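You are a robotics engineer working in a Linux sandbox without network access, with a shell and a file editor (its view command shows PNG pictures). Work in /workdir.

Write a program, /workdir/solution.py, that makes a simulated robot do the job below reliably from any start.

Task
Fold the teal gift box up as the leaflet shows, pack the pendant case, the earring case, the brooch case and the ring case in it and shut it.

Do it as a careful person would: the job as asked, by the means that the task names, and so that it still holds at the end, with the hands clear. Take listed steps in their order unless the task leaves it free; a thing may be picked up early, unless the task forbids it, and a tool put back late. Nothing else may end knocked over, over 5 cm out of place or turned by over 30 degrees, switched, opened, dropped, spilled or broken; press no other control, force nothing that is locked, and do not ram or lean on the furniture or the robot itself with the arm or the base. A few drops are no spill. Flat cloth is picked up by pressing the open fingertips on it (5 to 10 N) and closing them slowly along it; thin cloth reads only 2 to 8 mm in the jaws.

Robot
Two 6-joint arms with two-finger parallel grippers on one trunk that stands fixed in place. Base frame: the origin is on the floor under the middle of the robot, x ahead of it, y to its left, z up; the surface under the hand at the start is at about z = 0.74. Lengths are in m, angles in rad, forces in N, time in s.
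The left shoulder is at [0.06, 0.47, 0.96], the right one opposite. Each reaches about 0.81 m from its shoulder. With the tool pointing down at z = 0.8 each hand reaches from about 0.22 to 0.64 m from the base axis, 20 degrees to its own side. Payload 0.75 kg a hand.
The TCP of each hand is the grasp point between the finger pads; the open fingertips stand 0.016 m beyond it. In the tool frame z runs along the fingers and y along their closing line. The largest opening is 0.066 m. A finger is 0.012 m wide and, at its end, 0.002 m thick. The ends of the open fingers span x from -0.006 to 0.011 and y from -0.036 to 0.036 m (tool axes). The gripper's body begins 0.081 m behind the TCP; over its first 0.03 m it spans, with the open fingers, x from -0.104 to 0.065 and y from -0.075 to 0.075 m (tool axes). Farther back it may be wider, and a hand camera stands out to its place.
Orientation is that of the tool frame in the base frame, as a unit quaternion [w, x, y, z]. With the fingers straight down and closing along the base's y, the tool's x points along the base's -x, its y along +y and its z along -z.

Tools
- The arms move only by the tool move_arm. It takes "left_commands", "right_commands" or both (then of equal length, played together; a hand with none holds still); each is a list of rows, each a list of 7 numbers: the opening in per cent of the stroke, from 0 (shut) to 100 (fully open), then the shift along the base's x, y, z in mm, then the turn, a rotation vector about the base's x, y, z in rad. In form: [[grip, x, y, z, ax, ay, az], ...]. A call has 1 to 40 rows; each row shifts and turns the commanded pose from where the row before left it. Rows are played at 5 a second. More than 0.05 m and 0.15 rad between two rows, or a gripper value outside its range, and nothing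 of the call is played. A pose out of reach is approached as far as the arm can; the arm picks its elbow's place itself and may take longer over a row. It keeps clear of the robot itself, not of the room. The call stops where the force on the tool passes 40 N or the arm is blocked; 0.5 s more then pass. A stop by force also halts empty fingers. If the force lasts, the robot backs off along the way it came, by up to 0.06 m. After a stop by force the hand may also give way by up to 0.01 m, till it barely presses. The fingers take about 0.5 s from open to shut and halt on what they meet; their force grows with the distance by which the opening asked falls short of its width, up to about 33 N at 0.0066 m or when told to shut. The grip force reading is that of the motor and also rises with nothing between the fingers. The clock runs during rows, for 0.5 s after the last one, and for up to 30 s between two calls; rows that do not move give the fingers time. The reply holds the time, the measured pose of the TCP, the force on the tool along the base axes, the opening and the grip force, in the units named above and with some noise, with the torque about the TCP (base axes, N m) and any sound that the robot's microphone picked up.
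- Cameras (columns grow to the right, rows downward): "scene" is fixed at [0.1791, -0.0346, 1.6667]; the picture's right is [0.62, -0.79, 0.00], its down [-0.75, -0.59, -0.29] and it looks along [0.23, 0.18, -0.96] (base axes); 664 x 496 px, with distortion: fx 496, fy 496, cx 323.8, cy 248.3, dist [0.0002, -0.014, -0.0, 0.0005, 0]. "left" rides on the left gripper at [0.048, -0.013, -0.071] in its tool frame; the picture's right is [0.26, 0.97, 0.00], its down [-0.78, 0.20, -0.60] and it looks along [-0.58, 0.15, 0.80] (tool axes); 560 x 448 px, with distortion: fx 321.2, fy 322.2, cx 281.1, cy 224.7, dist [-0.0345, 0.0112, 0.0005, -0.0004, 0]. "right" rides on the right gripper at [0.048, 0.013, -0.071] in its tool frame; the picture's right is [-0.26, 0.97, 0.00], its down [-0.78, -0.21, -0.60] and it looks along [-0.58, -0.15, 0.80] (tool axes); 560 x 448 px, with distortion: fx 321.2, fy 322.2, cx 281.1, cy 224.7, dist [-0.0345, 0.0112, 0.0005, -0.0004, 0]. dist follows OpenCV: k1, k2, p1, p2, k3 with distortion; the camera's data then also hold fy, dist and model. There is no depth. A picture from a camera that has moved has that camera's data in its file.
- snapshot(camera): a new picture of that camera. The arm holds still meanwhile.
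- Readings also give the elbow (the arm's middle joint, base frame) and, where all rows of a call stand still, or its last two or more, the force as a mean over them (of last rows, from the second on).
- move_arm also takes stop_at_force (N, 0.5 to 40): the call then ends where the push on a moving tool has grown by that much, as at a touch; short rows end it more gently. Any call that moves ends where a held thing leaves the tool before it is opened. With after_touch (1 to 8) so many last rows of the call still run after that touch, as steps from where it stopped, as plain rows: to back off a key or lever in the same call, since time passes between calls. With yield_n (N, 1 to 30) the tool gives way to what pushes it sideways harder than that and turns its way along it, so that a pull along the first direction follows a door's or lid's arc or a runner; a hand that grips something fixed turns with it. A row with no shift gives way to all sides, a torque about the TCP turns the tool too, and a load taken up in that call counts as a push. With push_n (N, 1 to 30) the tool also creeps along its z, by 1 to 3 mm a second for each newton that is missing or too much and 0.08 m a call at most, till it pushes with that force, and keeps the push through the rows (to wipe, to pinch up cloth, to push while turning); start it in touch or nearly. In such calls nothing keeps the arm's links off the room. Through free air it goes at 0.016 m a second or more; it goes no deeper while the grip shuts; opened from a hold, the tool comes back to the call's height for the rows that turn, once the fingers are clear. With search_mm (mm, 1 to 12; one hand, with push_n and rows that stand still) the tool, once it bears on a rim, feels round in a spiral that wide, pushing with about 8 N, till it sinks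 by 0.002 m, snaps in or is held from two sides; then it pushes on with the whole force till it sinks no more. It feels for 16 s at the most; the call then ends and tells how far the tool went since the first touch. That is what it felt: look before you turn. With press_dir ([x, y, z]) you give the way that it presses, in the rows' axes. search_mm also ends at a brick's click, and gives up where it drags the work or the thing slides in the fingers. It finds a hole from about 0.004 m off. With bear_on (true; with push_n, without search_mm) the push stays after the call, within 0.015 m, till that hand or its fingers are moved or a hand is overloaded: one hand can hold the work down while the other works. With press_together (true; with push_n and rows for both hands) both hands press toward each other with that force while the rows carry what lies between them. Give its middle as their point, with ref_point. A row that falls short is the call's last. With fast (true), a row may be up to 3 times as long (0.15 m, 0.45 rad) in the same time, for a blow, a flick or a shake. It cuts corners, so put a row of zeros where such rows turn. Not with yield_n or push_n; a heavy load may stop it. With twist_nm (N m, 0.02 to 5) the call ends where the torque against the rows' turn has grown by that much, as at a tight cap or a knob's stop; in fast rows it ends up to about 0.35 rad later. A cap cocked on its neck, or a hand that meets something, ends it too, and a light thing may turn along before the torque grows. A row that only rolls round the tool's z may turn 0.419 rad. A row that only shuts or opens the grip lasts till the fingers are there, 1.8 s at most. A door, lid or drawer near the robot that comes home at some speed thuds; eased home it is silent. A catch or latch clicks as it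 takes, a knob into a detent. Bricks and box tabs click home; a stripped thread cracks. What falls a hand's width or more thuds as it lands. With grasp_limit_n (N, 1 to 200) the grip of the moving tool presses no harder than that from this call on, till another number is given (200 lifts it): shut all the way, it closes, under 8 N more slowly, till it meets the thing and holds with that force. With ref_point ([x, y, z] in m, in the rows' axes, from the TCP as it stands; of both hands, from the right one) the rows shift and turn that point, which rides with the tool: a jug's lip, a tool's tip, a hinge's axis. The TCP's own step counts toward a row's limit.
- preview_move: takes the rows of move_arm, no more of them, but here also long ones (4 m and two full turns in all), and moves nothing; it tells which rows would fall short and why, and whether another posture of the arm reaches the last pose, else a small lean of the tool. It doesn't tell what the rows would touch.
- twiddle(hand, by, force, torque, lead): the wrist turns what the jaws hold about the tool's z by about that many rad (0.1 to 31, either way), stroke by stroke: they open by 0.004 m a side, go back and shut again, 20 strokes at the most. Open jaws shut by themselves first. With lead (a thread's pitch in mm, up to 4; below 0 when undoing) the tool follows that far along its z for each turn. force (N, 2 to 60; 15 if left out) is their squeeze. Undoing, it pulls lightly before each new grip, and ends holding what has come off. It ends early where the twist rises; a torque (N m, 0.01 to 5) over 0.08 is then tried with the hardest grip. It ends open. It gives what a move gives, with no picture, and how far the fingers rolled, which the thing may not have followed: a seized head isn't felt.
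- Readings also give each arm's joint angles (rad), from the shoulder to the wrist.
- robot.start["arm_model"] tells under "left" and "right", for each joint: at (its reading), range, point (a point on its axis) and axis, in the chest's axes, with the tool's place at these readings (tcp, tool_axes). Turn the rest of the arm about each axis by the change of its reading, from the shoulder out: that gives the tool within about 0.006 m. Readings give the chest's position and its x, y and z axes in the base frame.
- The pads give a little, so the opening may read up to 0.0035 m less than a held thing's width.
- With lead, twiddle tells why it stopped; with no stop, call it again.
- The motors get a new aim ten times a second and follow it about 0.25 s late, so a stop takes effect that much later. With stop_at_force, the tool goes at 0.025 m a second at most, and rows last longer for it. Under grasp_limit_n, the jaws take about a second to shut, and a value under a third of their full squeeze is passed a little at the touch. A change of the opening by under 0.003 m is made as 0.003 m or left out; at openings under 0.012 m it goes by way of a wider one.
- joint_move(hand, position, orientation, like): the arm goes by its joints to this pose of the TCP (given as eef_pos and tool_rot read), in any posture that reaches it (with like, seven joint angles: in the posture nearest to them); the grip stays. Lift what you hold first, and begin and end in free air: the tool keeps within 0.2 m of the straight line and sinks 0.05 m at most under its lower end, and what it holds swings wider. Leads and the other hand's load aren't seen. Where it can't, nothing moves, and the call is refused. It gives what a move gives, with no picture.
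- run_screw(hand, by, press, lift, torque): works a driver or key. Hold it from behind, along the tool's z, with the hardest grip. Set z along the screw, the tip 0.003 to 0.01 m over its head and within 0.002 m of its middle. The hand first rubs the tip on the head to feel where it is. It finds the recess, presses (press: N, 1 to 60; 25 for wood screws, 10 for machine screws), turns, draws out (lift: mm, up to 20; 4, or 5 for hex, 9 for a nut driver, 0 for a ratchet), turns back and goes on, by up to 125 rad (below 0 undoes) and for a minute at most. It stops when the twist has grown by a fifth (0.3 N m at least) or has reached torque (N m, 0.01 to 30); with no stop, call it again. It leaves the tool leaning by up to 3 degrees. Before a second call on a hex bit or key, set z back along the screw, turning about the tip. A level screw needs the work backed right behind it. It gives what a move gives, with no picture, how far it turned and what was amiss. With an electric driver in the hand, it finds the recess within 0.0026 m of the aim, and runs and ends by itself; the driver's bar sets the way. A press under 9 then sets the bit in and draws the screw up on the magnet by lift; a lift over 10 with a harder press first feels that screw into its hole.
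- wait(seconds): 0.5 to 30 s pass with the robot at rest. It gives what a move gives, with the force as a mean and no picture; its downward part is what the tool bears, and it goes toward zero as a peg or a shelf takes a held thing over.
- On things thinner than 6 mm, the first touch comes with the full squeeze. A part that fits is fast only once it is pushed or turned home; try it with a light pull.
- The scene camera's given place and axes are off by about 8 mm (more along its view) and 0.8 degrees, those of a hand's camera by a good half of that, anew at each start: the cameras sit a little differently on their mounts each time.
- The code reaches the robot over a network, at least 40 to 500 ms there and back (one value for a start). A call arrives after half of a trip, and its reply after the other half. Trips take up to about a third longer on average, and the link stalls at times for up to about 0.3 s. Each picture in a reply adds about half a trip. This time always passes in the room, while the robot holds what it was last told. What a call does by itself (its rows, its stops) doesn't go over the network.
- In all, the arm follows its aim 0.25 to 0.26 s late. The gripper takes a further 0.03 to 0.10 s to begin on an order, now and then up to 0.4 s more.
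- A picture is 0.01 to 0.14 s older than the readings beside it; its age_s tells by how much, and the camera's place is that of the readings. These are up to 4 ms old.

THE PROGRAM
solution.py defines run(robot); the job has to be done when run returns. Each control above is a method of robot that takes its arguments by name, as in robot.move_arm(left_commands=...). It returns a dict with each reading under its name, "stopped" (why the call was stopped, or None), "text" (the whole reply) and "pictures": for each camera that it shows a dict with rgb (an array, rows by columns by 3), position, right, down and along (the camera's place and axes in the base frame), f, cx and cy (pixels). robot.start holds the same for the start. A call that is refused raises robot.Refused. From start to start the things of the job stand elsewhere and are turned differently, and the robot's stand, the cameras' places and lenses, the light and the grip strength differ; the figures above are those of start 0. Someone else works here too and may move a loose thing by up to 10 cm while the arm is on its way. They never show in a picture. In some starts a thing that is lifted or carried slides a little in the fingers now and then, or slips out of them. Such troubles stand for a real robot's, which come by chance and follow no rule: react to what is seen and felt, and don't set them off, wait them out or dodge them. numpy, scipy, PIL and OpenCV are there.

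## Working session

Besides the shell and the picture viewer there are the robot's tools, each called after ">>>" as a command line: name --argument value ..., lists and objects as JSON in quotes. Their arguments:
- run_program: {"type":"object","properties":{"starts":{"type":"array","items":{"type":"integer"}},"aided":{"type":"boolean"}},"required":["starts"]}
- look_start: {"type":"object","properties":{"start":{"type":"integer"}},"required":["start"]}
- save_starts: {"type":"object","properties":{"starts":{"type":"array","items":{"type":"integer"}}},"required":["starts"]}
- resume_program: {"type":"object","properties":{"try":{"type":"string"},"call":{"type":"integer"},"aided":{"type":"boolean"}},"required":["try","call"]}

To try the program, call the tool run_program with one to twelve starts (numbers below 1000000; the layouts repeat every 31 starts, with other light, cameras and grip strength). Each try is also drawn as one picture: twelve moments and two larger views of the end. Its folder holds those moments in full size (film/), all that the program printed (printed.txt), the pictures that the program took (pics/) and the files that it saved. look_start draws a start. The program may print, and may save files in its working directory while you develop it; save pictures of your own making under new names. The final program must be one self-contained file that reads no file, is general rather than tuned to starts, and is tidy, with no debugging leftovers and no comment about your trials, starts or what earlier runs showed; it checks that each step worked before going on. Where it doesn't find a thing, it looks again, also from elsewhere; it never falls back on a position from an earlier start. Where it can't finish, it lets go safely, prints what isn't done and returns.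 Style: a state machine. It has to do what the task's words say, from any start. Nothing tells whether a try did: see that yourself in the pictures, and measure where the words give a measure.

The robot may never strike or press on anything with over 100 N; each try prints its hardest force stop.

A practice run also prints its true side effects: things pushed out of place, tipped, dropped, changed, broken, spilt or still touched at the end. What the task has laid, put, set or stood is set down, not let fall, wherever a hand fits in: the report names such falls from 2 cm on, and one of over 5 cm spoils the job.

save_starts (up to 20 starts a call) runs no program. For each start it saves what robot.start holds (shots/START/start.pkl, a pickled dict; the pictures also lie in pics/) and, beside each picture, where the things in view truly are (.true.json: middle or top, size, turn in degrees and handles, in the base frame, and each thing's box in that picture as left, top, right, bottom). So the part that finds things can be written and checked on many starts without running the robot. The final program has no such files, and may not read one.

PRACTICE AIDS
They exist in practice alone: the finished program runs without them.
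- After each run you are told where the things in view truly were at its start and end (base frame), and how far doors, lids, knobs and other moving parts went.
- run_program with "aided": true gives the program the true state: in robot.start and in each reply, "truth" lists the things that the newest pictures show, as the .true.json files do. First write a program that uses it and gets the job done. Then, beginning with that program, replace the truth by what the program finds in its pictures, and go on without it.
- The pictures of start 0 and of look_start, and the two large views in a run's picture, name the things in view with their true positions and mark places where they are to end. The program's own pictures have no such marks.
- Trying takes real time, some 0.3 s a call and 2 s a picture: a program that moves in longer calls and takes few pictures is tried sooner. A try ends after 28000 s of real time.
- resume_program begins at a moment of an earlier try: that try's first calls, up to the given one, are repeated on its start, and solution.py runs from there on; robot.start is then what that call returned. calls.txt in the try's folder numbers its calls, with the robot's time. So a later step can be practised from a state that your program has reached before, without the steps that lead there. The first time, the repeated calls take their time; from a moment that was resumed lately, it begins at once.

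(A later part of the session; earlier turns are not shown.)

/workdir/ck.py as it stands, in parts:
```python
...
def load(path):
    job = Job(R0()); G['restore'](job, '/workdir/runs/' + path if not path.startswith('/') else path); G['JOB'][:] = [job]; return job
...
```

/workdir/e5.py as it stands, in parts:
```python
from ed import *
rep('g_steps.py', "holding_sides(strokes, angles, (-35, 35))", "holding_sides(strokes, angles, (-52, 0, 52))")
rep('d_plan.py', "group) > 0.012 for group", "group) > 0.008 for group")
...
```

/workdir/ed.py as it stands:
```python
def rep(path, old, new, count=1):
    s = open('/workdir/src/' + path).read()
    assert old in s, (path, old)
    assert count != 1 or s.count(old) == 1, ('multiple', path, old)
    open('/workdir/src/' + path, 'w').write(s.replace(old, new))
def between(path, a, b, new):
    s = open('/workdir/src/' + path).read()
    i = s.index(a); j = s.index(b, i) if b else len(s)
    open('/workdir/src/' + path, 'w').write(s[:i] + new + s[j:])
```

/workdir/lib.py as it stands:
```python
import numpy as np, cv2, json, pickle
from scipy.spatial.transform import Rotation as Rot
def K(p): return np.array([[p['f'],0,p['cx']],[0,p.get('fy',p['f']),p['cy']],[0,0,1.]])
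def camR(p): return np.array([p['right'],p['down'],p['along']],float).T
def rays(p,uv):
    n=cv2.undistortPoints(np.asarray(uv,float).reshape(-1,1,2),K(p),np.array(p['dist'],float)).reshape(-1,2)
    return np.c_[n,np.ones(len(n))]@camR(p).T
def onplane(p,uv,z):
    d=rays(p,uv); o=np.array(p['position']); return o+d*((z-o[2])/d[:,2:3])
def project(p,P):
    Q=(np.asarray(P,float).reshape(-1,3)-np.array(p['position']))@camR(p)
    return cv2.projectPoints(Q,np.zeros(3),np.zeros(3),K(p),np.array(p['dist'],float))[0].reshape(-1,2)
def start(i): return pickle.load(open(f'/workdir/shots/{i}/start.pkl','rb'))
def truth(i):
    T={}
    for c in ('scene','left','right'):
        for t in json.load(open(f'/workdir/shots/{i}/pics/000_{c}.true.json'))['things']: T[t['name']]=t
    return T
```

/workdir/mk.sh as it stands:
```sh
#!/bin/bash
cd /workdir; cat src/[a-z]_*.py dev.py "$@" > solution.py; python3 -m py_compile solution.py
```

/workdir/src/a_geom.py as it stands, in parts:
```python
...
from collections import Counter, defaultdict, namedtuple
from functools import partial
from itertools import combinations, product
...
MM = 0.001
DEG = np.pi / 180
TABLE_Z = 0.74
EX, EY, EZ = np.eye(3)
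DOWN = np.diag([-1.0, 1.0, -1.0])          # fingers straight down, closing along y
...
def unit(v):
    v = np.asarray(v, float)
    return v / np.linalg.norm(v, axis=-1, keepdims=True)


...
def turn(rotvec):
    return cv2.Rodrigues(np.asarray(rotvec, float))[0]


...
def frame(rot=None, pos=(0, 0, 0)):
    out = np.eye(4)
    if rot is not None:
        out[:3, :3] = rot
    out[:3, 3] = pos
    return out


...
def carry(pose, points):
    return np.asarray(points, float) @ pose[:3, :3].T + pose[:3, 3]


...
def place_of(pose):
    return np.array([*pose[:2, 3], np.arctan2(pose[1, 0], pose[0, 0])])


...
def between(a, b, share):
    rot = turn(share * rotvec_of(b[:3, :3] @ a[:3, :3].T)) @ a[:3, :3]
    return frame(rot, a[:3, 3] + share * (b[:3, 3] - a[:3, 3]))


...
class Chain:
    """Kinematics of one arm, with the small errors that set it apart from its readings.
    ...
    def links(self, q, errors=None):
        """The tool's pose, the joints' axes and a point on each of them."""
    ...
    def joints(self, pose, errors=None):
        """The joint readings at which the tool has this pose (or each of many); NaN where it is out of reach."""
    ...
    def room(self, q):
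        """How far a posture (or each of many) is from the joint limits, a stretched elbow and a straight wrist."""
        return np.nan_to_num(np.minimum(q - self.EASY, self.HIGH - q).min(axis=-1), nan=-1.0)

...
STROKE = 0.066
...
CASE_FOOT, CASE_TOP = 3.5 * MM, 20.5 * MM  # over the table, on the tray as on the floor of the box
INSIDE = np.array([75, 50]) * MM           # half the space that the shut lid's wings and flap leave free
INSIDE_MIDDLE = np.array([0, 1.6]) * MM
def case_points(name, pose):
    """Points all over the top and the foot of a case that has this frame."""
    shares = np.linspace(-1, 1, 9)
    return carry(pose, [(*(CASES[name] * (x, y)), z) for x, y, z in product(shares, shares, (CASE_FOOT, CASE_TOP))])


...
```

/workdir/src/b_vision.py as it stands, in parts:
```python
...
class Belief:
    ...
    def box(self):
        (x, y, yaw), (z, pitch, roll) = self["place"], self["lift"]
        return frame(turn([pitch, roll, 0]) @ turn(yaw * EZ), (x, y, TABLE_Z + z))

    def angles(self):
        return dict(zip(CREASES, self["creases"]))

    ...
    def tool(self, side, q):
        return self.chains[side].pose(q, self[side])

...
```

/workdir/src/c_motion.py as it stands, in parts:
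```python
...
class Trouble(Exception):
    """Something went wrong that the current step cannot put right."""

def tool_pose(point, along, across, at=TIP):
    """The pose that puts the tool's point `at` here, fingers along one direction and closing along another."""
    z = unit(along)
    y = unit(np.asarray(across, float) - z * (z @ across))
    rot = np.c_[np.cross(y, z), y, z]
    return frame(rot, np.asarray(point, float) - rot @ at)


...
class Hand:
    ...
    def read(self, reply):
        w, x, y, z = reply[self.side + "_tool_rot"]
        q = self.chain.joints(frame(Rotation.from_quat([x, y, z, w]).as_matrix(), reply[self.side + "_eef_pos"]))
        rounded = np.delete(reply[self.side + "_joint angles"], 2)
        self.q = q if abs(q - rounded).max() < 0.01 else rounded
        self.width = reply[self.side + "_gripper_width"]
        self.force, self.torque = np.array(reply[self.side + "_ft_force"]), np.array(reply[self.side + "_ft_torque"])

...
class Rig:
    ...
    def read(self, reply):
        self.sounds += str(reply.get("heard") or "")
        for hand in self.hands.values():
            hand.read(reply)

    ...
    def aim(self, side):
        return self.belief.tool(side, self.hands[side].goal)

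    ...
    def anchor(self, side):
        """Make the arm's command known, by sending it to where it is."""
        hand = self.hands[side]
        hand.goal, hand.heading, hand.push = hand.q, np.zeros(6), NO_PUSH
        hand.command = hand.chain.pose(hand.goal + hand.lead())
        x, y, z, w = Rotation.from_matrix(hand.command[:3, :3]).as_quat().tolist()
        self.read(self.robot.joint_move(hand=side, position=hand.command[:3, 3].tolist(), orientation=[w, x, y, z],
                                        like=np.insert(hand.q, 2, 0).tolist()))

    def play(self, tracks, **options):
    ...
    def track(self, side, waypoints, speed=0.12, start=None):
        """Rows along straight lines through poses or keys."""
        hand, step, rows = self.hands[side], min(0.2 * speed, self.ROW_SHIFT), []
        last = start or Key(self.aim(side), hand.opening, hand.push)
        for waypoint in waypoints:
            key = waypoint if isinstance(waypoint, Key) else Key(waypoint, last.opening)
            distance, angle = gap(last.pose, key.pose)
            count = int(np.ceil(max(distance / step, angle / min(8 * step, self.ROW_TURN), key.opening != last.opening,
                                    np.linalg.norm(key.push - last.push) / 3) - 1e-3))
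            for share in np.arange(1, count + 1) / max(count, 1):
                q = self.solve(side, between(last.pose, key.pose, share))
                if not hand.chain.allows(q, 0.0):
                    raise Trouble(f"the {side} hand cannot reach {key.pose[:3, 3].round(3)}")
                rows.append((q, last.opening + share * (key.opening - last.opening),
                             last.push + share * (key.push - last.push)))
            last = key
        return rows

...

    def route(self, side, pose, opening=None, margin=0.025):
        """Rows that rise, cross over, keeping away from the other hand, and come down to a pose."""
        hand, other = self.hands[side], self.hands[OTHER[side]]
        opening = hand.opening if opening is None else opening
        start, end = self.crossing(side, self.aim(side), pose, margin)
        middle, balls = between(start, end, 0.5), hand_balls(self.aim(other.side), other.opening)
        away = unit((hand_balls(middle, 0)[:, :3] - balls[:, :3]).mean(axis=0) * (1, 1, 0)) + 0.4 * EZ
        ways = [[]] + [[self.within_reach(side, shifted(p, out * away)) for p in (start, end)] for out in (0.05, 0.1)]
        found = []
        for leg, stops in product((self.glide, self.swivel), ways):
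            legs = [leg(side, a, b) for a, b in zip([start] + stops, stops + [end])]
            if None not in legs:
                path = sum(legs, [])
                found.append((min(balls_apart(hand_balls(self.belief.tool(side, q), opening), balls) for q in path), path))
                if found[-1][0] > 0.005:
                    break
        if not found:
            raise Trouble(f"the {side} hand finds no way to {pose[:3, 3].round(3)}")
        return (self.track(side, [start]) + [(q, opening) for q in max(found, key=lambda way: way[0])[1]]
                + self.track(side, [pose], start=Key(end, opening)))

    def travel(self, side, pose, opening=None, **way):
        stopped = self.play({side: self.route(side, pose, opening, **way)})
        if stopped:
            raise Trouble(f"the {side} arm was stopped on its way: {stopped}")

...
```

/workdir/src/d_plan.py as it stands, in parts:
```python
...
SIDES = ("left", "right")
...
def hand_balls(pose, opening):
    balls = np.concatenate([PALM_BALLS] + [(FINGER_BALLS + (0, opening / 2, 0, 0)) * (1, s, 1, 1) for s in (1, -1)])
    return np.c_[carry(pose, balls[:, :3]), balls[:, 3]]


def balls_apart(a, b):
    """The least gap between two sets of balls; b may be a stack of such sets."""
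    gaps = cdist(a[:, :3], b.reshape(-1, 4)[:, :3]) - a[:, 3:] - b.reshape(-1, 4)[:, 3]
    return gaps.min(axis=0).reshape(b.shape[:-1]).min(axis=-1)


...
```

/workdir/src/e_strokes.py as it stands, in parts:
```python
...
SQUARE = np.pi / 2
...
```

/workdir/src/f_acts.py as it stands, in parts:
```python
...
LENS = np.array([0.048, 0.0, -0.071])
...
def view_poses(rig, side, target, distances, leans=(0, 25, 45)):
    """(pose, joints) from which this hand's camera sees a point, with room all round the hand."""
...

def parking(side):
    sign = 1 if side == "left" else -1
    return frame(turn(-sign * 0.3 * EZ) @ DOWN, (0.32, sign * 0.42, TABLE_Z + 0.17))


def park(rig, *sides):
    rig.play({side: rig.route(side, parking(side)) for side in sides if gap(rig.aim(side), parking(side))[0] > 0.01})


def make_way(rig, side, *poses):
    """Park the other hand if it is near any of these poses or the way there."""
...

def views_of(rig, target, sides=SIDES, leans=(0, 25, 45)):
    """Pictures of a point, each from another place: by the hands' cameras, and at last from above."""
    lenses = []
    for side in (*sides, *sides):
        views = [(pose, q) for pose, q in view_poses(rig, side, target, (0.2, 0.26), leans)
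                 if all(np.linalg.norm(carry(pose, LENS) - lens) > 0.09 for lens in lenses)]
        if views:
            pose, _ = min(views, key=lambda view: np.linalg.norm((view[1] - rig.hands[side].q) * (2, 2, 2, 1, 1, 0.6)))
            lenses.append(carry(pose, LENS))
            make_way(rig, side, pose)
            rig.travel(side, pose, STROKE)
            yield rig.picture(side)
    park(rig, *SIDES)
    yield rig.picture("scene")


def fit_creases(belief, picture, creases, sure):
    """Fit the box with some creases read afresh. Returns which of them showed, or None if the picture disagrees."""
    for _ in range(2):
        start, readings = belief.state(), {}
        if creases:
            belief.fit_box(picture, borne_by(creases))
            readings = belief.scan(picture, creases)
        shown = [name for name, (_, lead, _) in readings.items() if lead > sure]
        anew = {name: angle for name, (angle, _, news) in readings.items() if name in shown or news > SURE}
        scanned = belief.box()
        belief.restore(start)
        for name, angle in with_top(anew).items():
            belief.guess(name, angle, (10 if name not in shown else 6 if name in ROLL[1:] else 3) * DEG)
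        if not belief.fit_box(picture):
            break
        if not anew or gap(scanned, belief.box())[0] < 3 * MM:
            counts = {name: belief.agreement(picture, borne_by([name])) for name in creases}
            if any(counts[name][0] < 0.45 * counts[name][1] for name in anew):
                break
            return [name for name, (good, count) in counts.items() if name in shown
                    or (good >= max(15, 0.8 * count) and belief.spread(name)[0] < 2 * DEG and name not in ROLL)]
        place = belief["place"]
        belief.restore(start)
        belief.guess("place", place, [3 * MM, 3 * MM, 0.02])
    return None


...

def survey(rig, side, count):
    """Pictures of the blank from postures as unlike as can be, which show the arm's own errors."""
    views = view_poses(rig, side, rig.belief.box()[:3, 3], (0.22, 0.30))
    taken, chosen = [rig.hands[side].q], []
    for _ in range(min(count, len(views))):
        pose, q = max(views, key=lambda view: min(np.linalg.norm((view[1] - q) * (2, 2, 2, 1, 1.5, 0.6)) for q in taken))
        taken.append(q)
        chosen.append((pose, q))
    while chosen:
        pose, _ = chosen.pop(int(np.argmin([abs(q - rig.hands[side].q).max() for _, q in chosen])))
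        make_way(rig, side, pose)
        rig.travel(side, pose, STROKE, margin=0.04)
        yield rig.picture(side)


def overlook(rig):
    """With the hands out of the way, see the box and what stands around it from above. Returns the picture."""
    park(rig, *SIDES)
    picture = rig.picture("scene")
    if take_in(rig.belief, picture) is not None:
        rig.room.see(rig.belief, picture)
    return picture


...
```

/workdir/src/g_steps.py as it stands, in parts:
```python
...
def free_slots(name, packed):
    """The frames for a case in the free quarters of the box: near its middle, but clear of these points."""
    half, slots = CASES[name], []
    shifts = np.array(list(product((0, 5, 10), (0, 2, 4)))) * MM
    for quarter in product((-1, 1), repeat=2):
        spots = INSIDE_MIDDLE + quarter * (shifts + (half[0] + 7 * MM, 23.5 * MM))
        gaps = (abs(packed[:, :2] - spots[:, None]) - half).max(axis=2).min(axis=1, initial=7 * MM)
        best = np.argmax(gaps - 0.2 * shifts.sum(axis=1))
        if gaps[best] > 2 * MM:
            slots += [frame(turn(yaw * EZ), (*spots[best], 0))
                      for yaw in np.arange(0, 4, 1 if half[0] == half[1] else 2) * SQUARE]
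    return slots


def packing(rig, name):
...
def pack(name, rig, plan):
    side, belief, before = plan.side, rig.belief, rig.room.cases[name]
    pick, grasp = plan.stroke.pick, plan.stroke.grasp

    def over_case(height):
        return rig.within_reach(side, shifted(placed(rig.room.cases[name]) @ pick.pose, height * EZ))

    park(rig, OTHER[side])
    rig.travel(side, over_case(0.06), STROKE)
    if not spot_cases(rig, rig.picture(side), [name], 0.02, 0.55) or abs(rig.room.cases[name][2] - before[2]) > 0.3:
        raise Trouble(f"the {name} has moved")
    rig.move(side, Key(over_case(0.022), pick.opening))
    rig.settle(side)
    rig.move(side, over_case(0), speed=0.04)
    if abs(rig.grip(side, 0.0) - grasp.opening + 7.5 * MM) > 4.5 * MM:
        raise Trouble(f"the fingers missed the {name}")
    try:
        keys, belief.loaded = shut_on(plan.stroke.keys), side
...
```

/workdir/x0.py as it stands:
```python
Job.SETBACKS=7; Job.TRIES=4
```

```bash
cd /workdir && python3 - <<'E'
from ed import *
rep('c_motion.py','''def tool_pose(''','''class NoWay(Trouble):
    """An arm cannot go where it is wanted; it has not moved."""


def parking(side):
    sign = 1 if side == "left" else -1
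    return frame(turn(-sign * 0.3 * EZ) @ DOWN, (0.32, sign * 0.42, TABLE_Z + 0.17))


def tool_pose(''')
between('f_acts.py','def parking(side):','def park(rig','')
rep('c_motion.py','raise Trouble(f"the {side} hand cannot reach','raise NoWay(f"the {side} hand cannot reach')
rep('c_motion.py','raise Trouble(f"the {side} hand finds no way','raise NoWay(f"the {side} hand finds no way')
rep('c_motion.py','''        for leg, stops in product((self.glide, self.swivel), ways):
''','''        for stops, leg in [*product(ways, [self.glide]), *product(ways + [[parking(side)]], [self.swivel])]:
''')
between('f_acts.py','def views_of','def fit_creases','''def look_from(rig, side, poses):
    """Bring a hand to the first of these poses that it can get to. Returns its picture, or None."""
    for pose in poses:
        with suppress(NoWay):
            make_way(rig, side, pose)
            rig.travel(side, pose, STROKE, margin=0.03)
            return rig.picture(side)
    return None


def views_of(rig, target, sides=SIDES, leans=(0, 25, 45)):
    """Pictures of a point, each from another place: by the hands' cameras, and at last from above."""
    lenses = []
    for side in (*sides, *sides):
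        views = [(pose, q) for pose, q in view_poses(rig, side, target, (0.2, 0.26), leans)
                 if all(np.linalg.norm(carry(pose, LENS) - lens) > 0.09 for lens in lenses)]
        views.sort(key=lambda view: np.linalg.norm((view[1] - rig.hands[side].q) * (2, 2, 2, 1, 1, 0.6)))
        picture = look_from(rig, side, [pose for pose, _ in views[:4]])
        if picture:
            lenses.append(carry(rig.aim(side), LENS))
            yield picture
    park(rig, *SIDES)
    yield rig.picture("scene")


''')
between('f_acts.py','def survey','def overlook','''def survey(rig, side, count):
    """Pictures of the blank from postures as unlike as can be, which show the arm's own errors."""
    middle, views = rig.belief.box()[:3, 3], []
    toward = unit((rig.hands[side].chain.shoulder - middle) * (1, 1, 0))
    for aside in (0, 0.05, 0.1):
        if len(views) < 4 * count:
            views += view_poses(rig, side, middle + aside * toward, (0.22, 0.30))
    taken, chosen = [rig.hands[side].q], []
    for _ in range(min(count, len(views))):
        pose, q = max(views, key=lambda view: min(np.linalg.norm((view[1] - q) * (2, 2, 2, 1, 1.5, 0.6)) for q in taken))
        taken.append(q)
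        chosen.append((pose, q))
    while chosen:
        pose, _ = chosen.pop(int(np.argmin([abs(q - rig.hands[side].q).max() for _, q in chosen])))
        yield from filter(None, [look_from(rig, side, [pose])])


''')
rep('a_geom.py','from functools import partial','from contextlib import suppress\nfrom functools import partial')
E
W=200 ./L 440 560 '077_start21' | grep -v "look s ok" | cut -c1-150 | tail -42
```

```text
486 h [51] l [ 3 233 20] miss [2.9 1.1 0.5] F [-1 0 2] w 29.5 | y-26 t0 flap 59
491 look l ok 146/156 0.97 B 388 18 y-26.1 flap 60 ['flap 60(8,0)'] | y-26 t0 flap 59 
491 PLAN 13s lift the right wing left 0.31 [0.0, 0.0, 1.0] [] 3 [343.4 -12.2 3.9]
493 PLAN 12s lift the right wing left 0.31 [0.0, 0.0, 1.0] [] 3 [357.9 -12. 3.8]
495 look r FAIL 14/14 0.99 B 388 18 y-26.2 | y-26 t0 Rw 0? 
497 f [1] r [ 0 -62 24] miss [0.4 1.1 0.4] F [0 1 2] w 30.0 | y-26 t0 Rw 0?
498 grip 15 r [ 0 -64 21] miss [-0.2 -0.8 -2.5] F [-1 -5 2] w 8.8 | y-26 t0 Rw 0?
500 grip 200 r [ 19 -95 24] miss [ 0.6 0.8 -0.3] F [ 2 4 -3] w 29.8 | y4 t0 Rw 0?
503 look r ok 108/121 0.99 B 360 -10 y3.3 | y4 t0 Rw 0? 
503 PLAN 2s lift the right wing left 0.39 [0.0, 0.0, 1.0] [] 
505 look l ok 72/109 0.99 B 358 -11 y3.4 | y4 t0 Rw 0 
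506 f [0] l [ 93 179 9] miss [ 1.4 -0.4 1.5] F [ 1 -1 2] w 58.6 | y4 t0 Rw 0
510 f [0] l [ 91 178 2] miss [-0.6 -0.7 1.3] F [ 0 0 18] w 58.3 | y4 t0 Rw 0
511 bear 22.0 l [ 91 178 2] miss [-0.5 -0.6 1.2] F [ 2 -2 23] w 58.2 | y4 t0 Rw 0
512 f [0] l [ 91 178 2] miss [-0.2 -0.7 0.5] F [ 5 -5 24] w 58.6 | y4 t0 Rw 0
513 f [0] l [ 92 178 2] miss [ 0.4 -0.7 0.7] F [-5 4 20] w 57.8 | y4 t0 Rw 0
514 f [0] l [ 92 178 2] miss [ 0.4 -0.6 0.5] F [ 3 -3 25] w 57.8 | y4 t0 Rw 0
515 f [0] l [ 90 178 2] miss [ 2.3 -0.6 0.5] F [ 8 -4 21] w 53.2 | y4 t0 Rw 1
516 grip 10.0 l [ 90 178 2] miss [ 2.1 -0.6 0.6] F [ 7 -5 21] w 53.0 | y4 t0 Rw 1
517 f [50] l [ 84 178 15] miss [ 1.5 -0.9 1.1] F [ 6 -2 24] w 46.9 | y4 t0 Rw 54
518 grip 200 l [ 84 178 16] miss [ 1.9 -0.9 1.6] F [ 7 -3 26] w 48.2 | y4 t0 Rw 23
519 f [50] l [ 93 178 51] miss [ 2.7 -1.2 2.7] F [ 0 -1 -3] w 66.0 | y4 t0 Rw 23
522 look l ok 59/59 0.99 B 359 -11 y3.5 Rw 22 ['Rw 18(5,0)'] | y4 t0 Rw 23 
525 look r ok 120/122 0.97 B 359 -11 y3.4 Rw 22 ['Rw 33(1,1)'] | y4 t0 Rw 23 
525 PLAN 3s fold the right wing up left 0.19 [2.845, -0.015, 0.384, -0.262, -1.0] [([-49, 144, 19], [0.384, 4.189, 1.571])] 
527 look r ok 89/93 0.99 B 358 -11 y2.8 | y4 t0 Rw 23 
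530 f [22] r [-47 151 2] miss [ 1.7 -1. -1.5] F [ 1 0 16] w 0.0 | y3 t0 Rw 23
532 look l ok 25/26 1.00 B 360 -8 y3.1 | y3 t0 Rw 23 
533 f [22] l [104 195 17] miss [0.3 0.6 0.8] F [ 1 -1 2] w 30.0 | y3 t0 Rw 23
537 h [163] l [ 49 198 18] miss [3.4 3.8 0.8] F [4 2 4] w 30.1 | y4 t0 Rw 158
539 h [87] l [ 72 194 33] miss [ 0.8 -0.3 1.4] F [-6 2 3] w 30.0 | y4 t0 Rw 94
544 look l ok 67/69 1.00 B 361 -9 y4.0 Rw 94 ['Rw 96(19,0)'] | y5 t0 Rw 94 
544 PLAN 11s fold the left wing up left 0.20 [2.845, 0.0, 0.384, 0.0, 1.0] [([54, 146, 19], [0.384, 4.712, 1.571])] 8 [286.3 -23.8 -76. ]
546 PLAN 9s fold the left wing up right 0.20 [2.845, -0.015, 0.559, 0.0, -1.0] [([54, 180, 19], [0.0, 0.0, 0.0])] 10 [511.4 96.4 94.1]
548 look l FAIL 32/67 0.99 B 361 -9 y4.1 | y5 t0 Lw 22? 
550 f [21] l [85 -1 25] miss [-1.2 -0.5 0.8] F [2 0 2] w 30.0 | y5 t0 Lw 22?
551 grip 15 l [85 0 22] miss [-1.5 0.3 -1.9] F [2 0 5] w 2.2 | y4 t0 Lw 22?
553 grip 200 l [156 181 22] miss [-1.2 1.5 -2.9] F [ 3 -3 -3] w 30.2 | y94 t0 Lw 22?
556 look l ok 175/238 0.99 B 510 97 y93.8 | y94 t0 Lw 22 
556 PLAN 2s fold the left wing up right 0.37 [2.845, -0.015, 0.559, 0.0, -1.0] [([54, 180, 19], [0.0, 0.0, 0.0])] 
558 look l ok 37/39 1.00 B 511 98 y93.6 | y94 t0 Lw 22 
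END 686 {'fold the left side up': 2, 'fold the right side up': 2, 'lift the inner': 2, 'fold the inner wall down': 2, 'pack the pendant case': 5} ['th
```

```bash
cd /workdir && W=170 ./L 606 660 '077_start21' | cut -c1-150 | head -52
```

```text
608 look l ok 188/191 0.99 B 361 95 y-15.3 bk 32 ['bk 30(19,0)'] | y-15 t0 bk 33 OFF [('in', 96, '88')]
610 look s ok 121/148 0.99 B 361 95 y-15.3 | y-15 t0 bk 33 
610 case s pend 0.00 None ([0.566, -0.16, 0.752], 169.0, 0)
610 case s earr 0.00 None ([0.487, -0.139, 0.752], 159.0, 0)
610 case s broo 0.66 [ 552.4 -287.3 166.5] ([0.545, -0.237, 0.752], 162.0, 0)
610 case s ring 0.00 None ([0.466, -0.216, 0.752], 173.0, 0)
612 case r pend 1.00 [ 567.8 -157.5 169. ] ([0.566, -0.16, 0.752], 169.0, 0)
612 PLAN 0s pack the pendant case right 0.27 [] [] 
614 case r pend 0.75 [ 568. -156.4 169.1] ([0.566, -0.16, 0.752], 169.0, 0)
620 grip r [ 265 -185 10] miss [-1.1 2.2 -1.6] F [-4 -4 2] w 52.0 | y-15 t0 
622 look r ok 86/88 0.98 B 359 94 y-15.2 | y-15 t0 OFF [('in', 96, '88')]
623 f [] r [-35 -20 61] miss [-0.8 1. -1.5] F [ 2 7 -2] w 52.0 | y-15 t0 
627 f [] r [-33 -23 9] miss [ 0.8 -1.6 -3. ] F [ 0 -2 2] w 52.0 | y-15 t0 
629 grip r [-33 -22 9] miss [ 0.7 -1.2 -3.1] F [0 1 0] w 60.0 | y-15 t0 
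630 f [] r [-34 -23 60] miss [-0.2 -1.8 -2.2] F [-1 -1 -4] w 60.0 | y-15 t0 
632 look r ok 107/122 0.99 B 359 94 y-15.2 | y-15 t0 OFF [('in', 96, '88')]
632 case r pend 0.67 [317.3 73.3 164.2] ([0.317, 0.075, 0.751], 165.0, 0)
634 look s ok 120/129 0.99 B 359 94 y-15.3 | y-15 t0 
634 case s pend 0.30 [230.8 58.4 -1.6] ([0.317, 0.075, 0.751], 165.0, 0)
634 case s earr 0.00 None ([0.487, -0.139, 0.752], 159.0, 0)
634 case s broo 0.66 [ 560.4 -281. 71.6] ([0.545, -0.237, 0.752], 162.0, 0)
634 case s ring 0.00 None ([0.466, -0.216, 0.752], 173.0, 0)
636 case r pend 0.88 [319.5 75.3 164. ] ([0.317, 0.075, 0.751], 165.0, 0)
636 PLAN 0s pack the pendant case left 0.40 [] [] 
639 case l pend 0.45 [318.8 77.7 164.8] ([0.317, 0.075, 0.751], 165.0, 0)
639 TROUBLE the pendant case has moved
642 grip 200 l [-37 -27 69] miss [-0.6 0.2 -0.4] F [ 2 -1 -1] w 65.8 | y-15 t0 
645 look s ok 131/156 0.98 B 359 95 y-15.5 | y-15 t0 
647 look l ok 220/257 0.88 B 360 94 y-15.4 | y-15 t0 OFF [('in', 96, '88')]
649 look s ok 129/154 0.98 B 360 94 y-15.4 | y-15 t0 
649 case s pend 0.32 [230.6 51.7 -2.3] ([0.317, 0.075, 0.751], 165.0, 0)
649 case s earr 0.00 None ([0.487, -0.139, 0.752], 159.0, 0)
649 case s broo 0.66 [ 551.9 -286.1 -6.1] ([0.545, -0.237, 0.752], 162.0, 0)
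649 case s ring 0.00 None ([0.466, -0.216, 0.752], 173.0, 0)
651 case r pend 0.92 [319.5 75.3 164.6] ([0.317, 0.075, 0.751], 165.0, 0)
651 PLAN 0s pack the pendant case left 0.40 [] [] 
654 case l pend 0.54 [319. 76.7 165.6] ([0.317, 0.075, 0.751], 165.0, 0)
654 TROUBLE the pendant case has moved
657 grip 200 l [-35 -27 72] miss [-0.9 0.5 -1. ] F [ 2 -2 -1] w 65.8 | y-15 t0 
660 look s ok 119/146 0.99 B 359 95 y-15.5 | y-15 t0 
END 686 {'fold the left side up': 2, 'fold the right side up': 2, 'lift the inner': 2, 'fold the inner wall down': 2, 'pack the pendant case': 5} ['th
```

```bash
cd /workdir && grep -n "PLAN\|TROUBLE\|case" runs/077_start24/log.txt | sed -n '/pack the earring/,$p' | cut -c1-140 | head -50; ls runs/077_start24/ck_[6-8]*
```

```text
445:700 PLAN 0s pack the earring case right 0.10 [] []  
446:702  case r earr 0.71 [ 394.5 -207.8   88.3] ([0.392, -0.209, 0.752], -91.0, 0)
454:719  case r earr 1.00 [315.9  77.2 103.4] ([0.313, 0.078, 0.751], -77.0, 0)
457:721  case s broo 1.00 [ 464.9 -121.1   92.3] ([0.464, -0.119, 0.752], -88.0, 0)
458:721  case s ring 1.00 [ 471.3 -203.    13. ] ([0.472, -0.201, 0.752], -77.0, 0)
459:721 PLAN 1s pack the brooch case right 0.16 [] [] 5 [274.   27.3 -86.2]
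461:722 PLAN 2s pack the brooch case right 0.16 [] [] 5 [274.   27.4 -86.2]
471:738  case s broo 1.00 [ 465.7 -120.2   92. ] ([0.464, -0.119, 0.752], -88.0, 0)
472:738  case s ring 1.00 [ 472.  -202.3  102.3] ([0.472, -0.201, 0.752], -77.0, 0)
473:738 PLAN 0s pack the brooch case right 0.30 [] []  
474:740  case r broo 1.00 [ 465.9 -119.2   91.9] ([0.464, -0.119, 0.752], -88.0, 0)
478:750 TROUBLE the box is not to be seen
484:760  case s broo 1.00 [ 463.4 -119.4   93.2] ([0.461, -0.119, 0.752], -87.0, 0)
485:760  case s ring 1.00 [ 472.7 -201.9  102.5] ([0.472, -0.201, 0.752], -77.0, 0)
486:760 PLAN 0s pack the brooch case right 0.30 [] []  
487:762  case r broo 0.71 [ 462.5 -116.7   92.7] ([0.461, -0.119, 0.752], -87.0, 0)
491:772 TROUBLE the box is not to be seen
497:782  case s broo 1.00 [ 462.  -120.1   92.4] ([0.46, -0.12, 0.752], -87.0, 0)
498:782  case s ring 1.00 [ 472.3 -201.6  103.1] ([0.472, -0.201, 0.752], -77.0, 0)
499:782 PLAN 0s pack the brooch case right 0.26 [] []  
500:784  case r broo 1.00 [ 461.7 -119.8   92.1] ([0.46, -0.12, 0.752], -87.0, 0)
509:804  case r broo 1.00 [289.5  63.2  94.6] ([0.287, 0.063, 0.751], 95.0, 0)
512:806  case s ring 1.00 [ 471.9 -202.1  103.3] ([0.472, -0.201, 0.752], -77.0, 0)
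513:806 TROUBLE no hand finds a way to pack the ring case
518:813  case s ring 1.00 [ 472.9 -202.1   13. ] ([0.472, -0.201, 0.752], -77.0, 0)
519:813 TROUBLE no hand finds a way to pack the ring case
523:818 PLAN 4s raise the back wall left 0.29 [0.17, 0.0, 0.5, -1.0] [([64, -51, 53], [0.96, -0.524, 1.571])] 2 [303.2  48.2 -65.5]
525:820 PLAN 4s raise the back wall left 0.29 [0.17, 0.0, 0.5, -1.0] [([64, -51, 53], [0.96, -0.524, 1.571])] 2 [303.4  32.9 -65.5]
530:END 828 {'crease the inner wall': 2, 'fold the inner wall down': 2, 'fold the flap up': 2, 'pack the brooch case': 3} ['the box is not t
runs/077_start24/ck_614.pkl
runs/077_start24/ck_632.pkl
runs/077_start24/ck_646.pkl
runs/077_start24/ck_669.pkl
runs/077_start24/ck_67.pkl
runs/077_start24/ck_698.pkl
runs/077_start24/ck_719.pkl
runs/077_start24/ck_736.pkl
runs/077_start24/ck_758.pkl
runs/077_start24/ck_780.pkl
runs/077_start24/ck_80.pkl
runs/077_start24/ck_804.pkl
runs/077_start24/ck_811.pkl
runs/077_start24/ck_818.pkl
```

```bash
cd /workdir && cat po0.txt po1.txt
```

```text
0 h12 min -2 53s 
```

```bash
cd /workdir && W=170 ./L 738 830 '077_start24' | cut -c1-170 | head -70 | grep -v "case s" | head -48; cat > t51.py <<'E'
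from ck import *
for p in ('077_start24/ck_804.pkl', '077_start16/ck_954.pkl'):
    job = load(p); rig = job.rig; B = rig.belief
    print({k: (place_of(v) * (1000, 1000, 1 / DEG)).round() for k, v in B.packed.items()}, {k: round(v / DEG) for k, v in B.angles().items()}, rig.room.cases['ring case'], B['place'])
    packed = np.reshape([case_points(o, at) for o, at in B.packed.items()], (-1, 3))
    print('slots', [(place_of(s) * (1000, 1000, 1 / DEG)).round() for s in free_slots('ring case', packed)])
    t = packing(rig, 'ring case'); print(len(t.strokes), Counter(tuple(s.sides) for s in t.strokes))
E
python3 t51.py
```

```text
738 look s ok 208/345 0.95 B 273 31 y-85.9 | y-86 t0 OFF [('Rs', 89, '56'), ('RF', 90, '129')]
738 PLAN 0s pack the brooch case right 0.30 [] [] 
740 case r broo 1.00 [ 465.9 -119.2 91.9] ([0.464, -0.119, 0.752], -88.0, 0)
746 grip r [163 184 13] miss [0. 2.1 0.4] F [0 0 4] w 35.0 | y-86 t0 
748 look r FAIL 4/10 0.97 B 273 31 y-85.9 | y-86 t0 OFF [('Rs', 89, '56'), ('RF', 90, '129'), ('top', 84, '94'), ('in', 96, '85')]
749 look s FAIL 63/108 0.84 B 273 31 y-85.9 | y-86 t0 OFF [('Rs', 89, '56'), ('RF', 90, '129'), ('top', 84, '94'), ('in', 96, '85')]
750 TROUBLE the box is not to be seen
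753 grip 200 r [163 180 13] miss [-0.4 0.3 0.2] F [-1 2 -1] w 61.0 | y-86 t0 
756 look s ok 221/349 0.95 B 274 31 y-85.6 | y-86 t0 OFF [('Rs', 89, '56'), ('RF', 90, '129')]
758 look r ok 82/118 0.90 B 273 30 y-85.6 | y-86 t0 OFF [('Rs', 88, '56'), ('RF', 90, '129'), ('top', 84, '94'), ('in', 96, '85')]
760 look s ok 209/348 0.94 B 273 30 y-85.6 | y-86 t0 OFF [('Rs', 89, '56'), ('RF', 90, '129')]
760 PLAN 0s pack the brooch case right 0.30 [] [] 
762 case r broo 0.71 [ 462.5 -116.7 92.7] ([0.461, -0.119, 0.752], -87.0, 0)
768 grip r [161 177 12] miss [0.2 0.4 0.2] F [0 0 1] w 35.0 | y-86 t0 
770 look r FAIL 0/0 1.00 B 273 30 y-85.6 | y-86 t0 OFF [('Rs', 89, '56'), ('RF', 90, '129'), ('top', 84, '94'), ('in', 96, '85')]
771 look s FAIL 59/105 0.93 B 273 30 y-85.6 | y-86 t0 OFF [('Rs', 89, '56'), ('RF', 90, '129'), ('top', 84, '94'), ('in', 96, '85')]
772 TROUBLE the box is not to be seen
775 grip 200 r [162 177 13] miss [-0.4 -0. 0.2] F [-1 2 -1] w 61.0 | y-86 t0 
778 look s ok 215/348 0.95 B 274 30 y-85.5 | y-86 t0 OFF [('Rs', 89, '56'), ('RF', 90, '129'), ('RB', 74, '85')]
780 look r ok 95/119 0.87 B 273 30 y-85.5 | y-86 t0 OFF [('Rs', 88, '56'), ('RF', 90, '129'), ('top', 84, '94'), ('in', 96, '85')]
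782 look s ok 211/345 0.95 B 273 30 y-85.5 | y-86 t0 OFF [('Rs', 89, '56'), ('RF', 90, '129')]
782 PLAN 0s pack the brooch case right 0.26 [] [] 
784 case r broo 1.00 [ 461.7 -119.8 92.1] ([0.46, -0.12, 0.752], -87.0, 0)
790 grip r [164 176 9] miss [-0.4 -0.1 -2.4] F [ 6 -6 3] w 35.0 | y-86 t0 
793 look r FAIL 5/30 0.98 B 273 30 y-85.5 | y-86 t0 OFF [('Rs', 89, '56'), ('RF', 90, '129'), ('top', 84, '94'), ('in', 96, '85')]
794 look s ok 54/85 0.93 B 273 30 y-85.7 | y-86 t0 OFF [('Rs', 89, '56'), ('RF', 90, '129'), ('top', 84, '94'), ('in', 96, '85')]
795 f [] r [-34 25 60] miss [-1.2 -0.5 -1. ] F [1 0 1] w 35.0 | y-86 t0 
799 f [] r [-32 21 7] miss [ 0.9 -4.5 -4.7] F [ 3 -1 3] w 35.0 | y-86 t0 
801 grip r [-32 21 7] miss [ 0.4 -4. -4.3] F [ 7 -3 1] w 42.0 | y-86 t0 
802 f [] r [-34 22 63] miss [-1.8 -3.4 1.8] F [-1 -1 -3] w 42.0 | y-86 t0 
804 look r ok 78/108 0.99 B 272 30 y-85.5 | y-86 t0 OFF [('RF', 90, '129'), ('top', 84, '94'), ('in', 96, '85')]
804 case r broo 1.00 [289.5 63.2 94.6] ([0.287, 0.063, 0.751], 95.0, 0)
806 look s ok 207/344 0.94 B 272 30 y-85.5 | y-86 t0 OFF [('Rs', 89, '56'), ('RF', 90, '129')]
806 TROUBLE no hand finds a way to pack the ring case
809 look s ok 213/348 0.95 B 274 30 y-85.6 | y-86 t0 OFF [('Rs', 89, '56'), ('RF', 90, '129')]
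811 look r ok 79/115 0.88 B 273 30 y-85.5 | y-86 t0 OFF [('Rs', 89, '56'), ('RF', 90, '129'), ('top', 84, '94'), ('in', 96, '85')]
813 look s ok 209/348 0.94 B 273 30 y-85.5 | y-86 t0 OFF [('Rs', 89, '56'), ('RF', 90, '129')]
813 TROUBLE no hand finds a way to pack the ring case
816 look s ok 215/348 0.95 B 274 30 y-85.6 | y-86 t0 OFF [('Rs', 89, '56'), ('RF', 90, '129'), ('RB', 73, '85')]
818 look r ok 76/115 0.92 B 273 33 y-85.5 | y-86 t0 OFF [('Rs', 88, '56'), ('RF', 90, '129'), ('top', 84, '94'), ('in', 96, '85')]
818 PLAN 4s raise the back wall left 0.29 [0.17, 0.0, 0.5, -1.0] [([64, -51, 53], [0.96, -0.524, 1.571])] 2 [303.2 48.2 -65.5]
820 look s ok 211/348 0.94 B 273 33 y-85.5 | y-86 t0 bk 22? OFF [('Rs', 89, '56'), ('RF', 90, '129')]
820 PLAN 4s raise the back wall left 0.29 [0.17, 0.0, 0.5, -1.0] [([64, -51, 53], [0.96, -0.524, 1.571])] 2 [303.4 32.9 -65.5]
822 look l FAIL 35/67 0.91 B 273 33 y-85.5 | y-86 t0 bk 22 OFF [('RF', 90, '129'), ('top', 84, '94'), ('in', 96, '85')]
823 look s FAIL 132/323 0.92 B 273 33 y-85.5 | y-86 t0 bk 22 OFF [('RF', 90, '129'), ('top', 84, '94'), ('in', 96, '85')]
823 GIVE UP the box is not to be seen
826 grip 200 l [-91 -5 58] miss [ 0.7 -2.3 -0.7] F [0 1 1] w 56.0 | y-86 t0 bk 22
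END 828 {'crease the inner wall': 2, 'fold the inner wall down': 2, 'fold the flap up': 2, 'pack the brooch case': 3} ['the box is not to be seen', 'the fingers missed th
{'pendant case': array([ 29.,  26., 179.]), 'earring case': array([ 20., -24., 180.]), 'brooch case': array([-32.,  20.,   0.])} {'front': 89, 'top': 84, 'inner': 96, 'back': 23, 'lid': -3, 'flap': 52, 'right side': 89, 'right front ear': 90, 'right back ear': 84, 'right wing': 98, 'left side': 89, 'left front ear': 90, 'left back ear': 89, 'left wing': 96} [ 0.5 -0.2  1.8] [ 0.3  0.  -1.5]
slots [array([-30., -24.,   0.]), array([-30., -24.,  90.]), array([-30., -24., 180.]), array([-30., -24., -90.])]
0 Counter()
{'pendant case': array([-38.,  23.,   1.]), 'earring case': array([ 22.,  22., 180.]), 'brooch case': array([ 23., -16.,  -0.])} {'front': 89, 'top': 84, 'inner': 96, 'back': 34, 'lid': 0, 'flap': 58, 'right side': 89, 'right front ear': 90, 'right back ear': 82, 'right wing': 92, 'left side': 89, 'left front ear': 90, 'left back ear': 88, 'left wing': 97} [ 0.4 -0.1  1.8] [ 0.3  0.1 -1. ]
slots [array([-30., -22.,   0.]), array([-30., -22.,  90.]), array([-30., -22., 180.]), array([-30., -22., -90.])]
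0 Counter()
```

```bash
cd /workdir && python3 - <<'E'
from ed import *
rep('g_steps.py','product((0, 5, 10), (0, 2, 4))','product((0, 4, 8, 12, 16), (0, 2, 4))')
rep('g_steps.py','''        gaps = (abs(packed[:, :2] - spots[:, None]) - half).max(axis=2).min(axis=1, initial=7 * MM)
        best = np.argmax(gaps - 0.2 * shifts.sum(axis=1))
        if gaps[best] > 2 * MM:
            slots += [frame(turn(yaw * EZ), (*spots[best], 0))
                      for yaw in np.arange(0, 4, 1 if half[0] == half[1] else 2) * SQUARE]
''','''        gaps = (abs(packed[:, :2] - spots[:, None]) - half).max(axis=2)
        beside = np.where(packed[:, 1] * quarter[1] > 0.01, gaps, np.inf).min(axis=1, initial=0.014)
        gaps = gaps.min(axis=1, initial=7 * MM)
        merit = np.where(abs(spots[:, 0]) + half[0] < INSIDE[0] - 7 * MM, gaps + beside - 0.2 * shifts.sum(axis=1), -1)
        if gaps[merit.argmax()] > 2 * MM:
            slots += [frame(turn(yaw * EZ), (*spots[merit.argmax()], 0))
                      for yaw in np.arange(0, 4, 1 if half[0] == half[1] else 2) * SQUARE]
''')
rep('a_geom.py','INSIDE = np.array([75, 50]) * MM ','INSIDE = np.array([75, 54]) * MM ')
rep('g_steps.py','[name], 0.02, 0.55) or abs','[name], 0.02, 0.42) or abs')
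# forearms
rep('c_motion.py','''    def route(self, side, pose''','''    def balls(self, side, q, opening):
        """A hand and its forearm as balls."""
        elbow, wrist = self.hands[side].chain.links(q)[2][2:4]
        return np.r_[hand_balls(self.belief.tool(side, q), opening), np.c_[np.linspace(wrist, elbow, 6)[1:], [0.04] * 5]]

    def route(self, side, pose''')
rep('c_motion.py','hand_balls(self.aim(other.side), other.opening)','self.balls(other.side, other.goal, other.opening)')
rep('c_motion.py','(hand_balls(middle, 0)[:, :3] - balls[:, :3]).mean(axis=0)','(hand_balls(middle, 0).mean(axis=0) - balls[:-5].mean(axis=0))[:3]')
rep('c_motion.py','balls_apart(hand_balls(self.belief.tool(side, q), opening), balls)','balls_apart(self.balls(side, q, opening), balls)')
rep('c_motion.py','''        self.read(self.robot.joint_move(hand=side, position=hand.command[:3, 3].tolist(), orientation=[w, x, y, z],
                                        like=np.insert(hand.q, 2, 0).tolist()))
''','''        with suppress(self.robot.Refused):
            self.read(self.robot.joint_move(hand=side, position=hand.command[:3, 3].tolist(), orientation=[w, x, y, z],
                                            like=np.insert(hand.q, 2, 0).tolist()))
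''')
E
python3 - <<'E'
import pickle,numpy as np
np.set_printoptions(precision=3,suppress=True,linewidth=200)
calls={c[0]:c for c in pickle.load(open('/workdir/runs/077_start20/calls.pkl','rb'))}
for n in range(403,413):
    if n in calls:
        c=calls[n]; r=c[3]; print(n,c[1],{k:(len(v) if hasattr(v,'__len__') else v) for k,v in c[2].items()}, r.get('left_eef_pos'), r.get('right_eef_pos'), r.get('right_ft_force'), r.get('left_ft_force'), (r.get('stopped') or '')[:200])
E
W=200 ./L 390 420 '077_start20'; cat po0.txt po1.txt
```

```text
403 move_arm {'right_commands': 8} [0.3547, 0.2017, 0.7694] [0.4309, 0.0776, 0.7781] [1.8, 1.6, -5.1] [-2.5, -1.1, 8.3] 
404 move_arm {'right_commands': 1, 'grasp_limit_n': 200} [0.3549, 0.2016, 0.7693] [0.4291, 0.0809, 0.785] [2.8, 4.2, -3.1] [-2.1, -0.3, 7.9] 
405 move_arm {'right_commands': 3} [0.3551, 0.2016, 0.7693] [0.4286, 0.0808, 0.8365] [4.7, 5.1, -2.4] [-1.3, 0.4, 6.6] 
406 move_arm {'right_commands': 38} [0.3681, 0.2218, 0.769] [0.3993, 0.084, 0.8546] [-0.4, 0.6, 0.1] [-0.3, 0.6, 3.0] stopped in row 38 (right hand): the force on the tool passed its limit at 40 N (the readings are from after the stop) (hand on the other arm); the commanded pose is now the measured one
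407 joint_move {'hand': 5, 'position': 3, 'orientation': 4, 'like': 7} [0.368, 0.2217, 0.769] [0.4, 0.0841, 0.8557] [-1.3, -2.9, -0.7] [-0.2, 1.0, 0.4] 
 ! 390 move_arm stopped in row 32 (left hand): the held thing left the tool; the comma
393 h [88, 55, 122] l [-23 -60 18] miss [6.8 3.8 5.7] F [-4 -4 9] w 17.2 | y-82 t0 fr 88 top 91 in 69 Ls 89 Rs 41 LF 89 RF 145
394 grip l [-23 -60 18] miss [6.8 3.8 5.7] F [-3 -5 8] w 17.2 | y-82 t0 fr 88 top 91 in 69 Ls 89 Rs 40 LF 89 RF 145
395 grip l [-24 -59 16] miss [6.1 4.2 4.2] F [-1 -1 3] w 22.4 | y-82 t0 fr 88 top 91 in 64 Ls 89 Rs 40 LF 89 RF 149
396 grip l [-24 -60 16] miss [5.9 3.2 4.1] F [-5 -4 5] w 17.6 | y-82 t0 fr 89 top 87 in 74 Ls 89 Rs 39 LF 89 RF 143
397 grip l [-25 -60 15] miss [5.2 3.2 3.1] F [-3 -3 2] w 22.8 | y-82 t0 fr 88 top 88 in 68 Ls 89 Rs 38 LF 89 RF 147
398 grip l [-25 -61 15] miss [5.1 2.6 2.9] F [-3 -5 9] w 18.0 | y-82 t0 fr 89 top 86 in 75 Ls 89 Rs 38 LF 90 RF 142
399 grip l [-25 -61 15] miss [5.2 2.9 2.8] F [-2 -3 4] w 22.0 | y-82 t0 fr 88 top 88 in 68 Ls 89 Rs 37 LF 89 RF 145
400 grip l [-25 -64 14] miss [5.2 0. 2.4] F [-4 -8 8] w 12.4 | y-82 t0 fr 90 top 71 in 102 Ls 88 Rs 37 LF 90 RF 127
401 grip l [-25 -61 14] miss [5.1 2.5 2.1] F [-1 -1 2] w 17.6 | y-82 t0 fr 88 top 74 in 92 Ls 88 Rs 36 LF 89 RF 136
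402 grip l [-25 -63 14] miss [5. 0.6 1.9] F [-3 -4 10] w 8.4 | y-83 t0 fr 90 top 71 in 110 Ls 88 Rs 36 LF 90 RF 114
404 grip 200 r [93 0 31] miss [-2.3 -0.2 1.1] F [-4 3 -3] w 29.2 | y-84 t0 fr 90 top 71 in 109 Ls 88 Rs 51 LF 90 RF 122
 ! 406 move_arm stopped in row 38 (right hand): the force on the tool passed its limit
407 TROUBLE the right arm was stopped on its way: stopped in row 38 (right hand): the force on the tool passed its limit at 40 N (the readings are from after the stop) (hand on the other arm); the com
408 TROUBLE it found no way there; nothing moved
409 TROUBLE it found no way there; nothing moved
410 TROUBLE it found no way there; nothing moved
411 GIVE UP it found no way there; nothing moved
END 412 {'crease the inner wall': 2, 'fold the inner wall down': 2} ['the box is not to be seen', 'the fingers missed the wall', 'the right arm was stopped on its way: stopped in row 38 (right hand): 
0 h12 min -2 53s 
2 h7 min 13 53s 
1 h10 min 9 75s 
```

```bash
cd /workdir && grep "PLAN" runs/077_start20/log.txt | tail -2 | cut -c1-220; cat > t52.py <<'E'
from ck import *
import glob
calls={c[0]:c for c in pickle.load(open('/workdir/runs/077_start20/calls.pkl','rb'))}
ck = sorted(glob.glob('/workdir/runs/077_start20/ck_*.pkl'), key=lambda p:int(p.split('_')[-1][:-4]))[-1]; print(ck)
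job = load(ck); rig = job.rig
for n in (405,406):
    rig.read(calls[n][3])
    for s in SIDES: print(n, s, (rig.pose(s)[:3,3]*1000).round(), 'z', rig.pose(s)[:3,2].round(2)*100, 'x', rig.pose(s)[:3,0].round(2)*100, rig.hands[s].q*57.3)
    a, b = [rig.balls(s, rig.hands[s].q, rig.hands[s].width) for s in SIDES]
    g = cdist(a[:,:3], b[:,:3]) - a[:,3:] - b[:,3]; i, j = np.unravel_index(g.argmin(), g.shape); print(g.min()*1000, i, j, len(a))
rig.read(calls[405][3])
r = calls[405][3]; side='right'
w, x, y, z = r[side + '_tool_rot']; P = frame(Rotation.from_quat([x, y, z, w]).as_matrix(), r[side + '_eef_pos'])
a = rig.balls('left', rig.hands['left'].q, 0.008)
for k, row in enumerate(np.array(calls[406][2]['right_commands']), 1):
    P = frame(turn(row[4:]) @ P[:3, :3], P[:3, 3] + row[1:4] * MM)
    b = rig.balls('right', Chain('right').joints(P), row[0]*STROKE/100)
    g = cdist(a[:,:3], b[:,:3]) - a[:,3:] - b[:,3]; i, j = np.unravel_index(g.argmin(), g.shape)
    if k % 3 == 2: print(k, (P[:3,3]*1000).round(), round(g.min()*1000), i, j)
E
./mk.sh x0.py; python3 t52.py
```

```text
303 PLAN 2s fold the inner wall down right 0.06 [-0.03, 0.559, -0.524, 1.0] [([-92, 4, 41], [0.0, 0.0, 0.0, 1.0]), ([-75, -59, 56], [0.785, -2.618, 0.0])]  
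374 PLAN 2s fold the inner wall down left 0.05 [0.03, 0.559, 0.0, -1.0] [([99, -4, 42], [0.0, 0.698, 0.0, 1.0]), ([73, -61, 61], [0.96, -1.047, 3.142])]  
/workdir/runs/077_start20/ck_374.pkl
405 left [358. 198. 770.] z [   1.   -1. -100.] x [-11.  99.  -1.] [ 42.   29.5 108.4   0.7  42.7 -37.9]
405 right [430.  81. 834.] z [ -9.  64. -76.] x [99. 15.  1.] [  47.3   57.6   48.6   40.1   53.  -164.1]
12.768167744023065 5 12 18
406 left [371. 218. 769.] z [   0.    1. -100.] x [-19.  98.   1.] [ 38.9  29.5 108.6  -0.1  43.2 -35.9]
406 right [397.  89. 857.] z [ 70.  44. -56.] x [-49. -27. -83.] [ 67.1  45.4  76.7 -75.1  30.   93.3]
-4.405468688525184 5 8 18
2 [436.  61. 856.] 39 5 11
5 [434.  31. 866.] 59 5 11
8 [428.  34. 865.] 53 5 11
11 [421.  37. 864.] 48 5 11
14 [415.  39. 863.] 44 5 11
17 [409.  41. 862.] 39 5 11
20 [404.  43. 861.] 33 5 8
23 [398.  45. 861.] 26 5 8
26 [393.  47. 860.] 20 5 8
29 [387.  47. 838.] 23 5 9
32 [381.  49. 838.] 19 5 9
35 [374.  67. 831.] 6 5 9
38 [369. 101. 815.] -7 5 9
```

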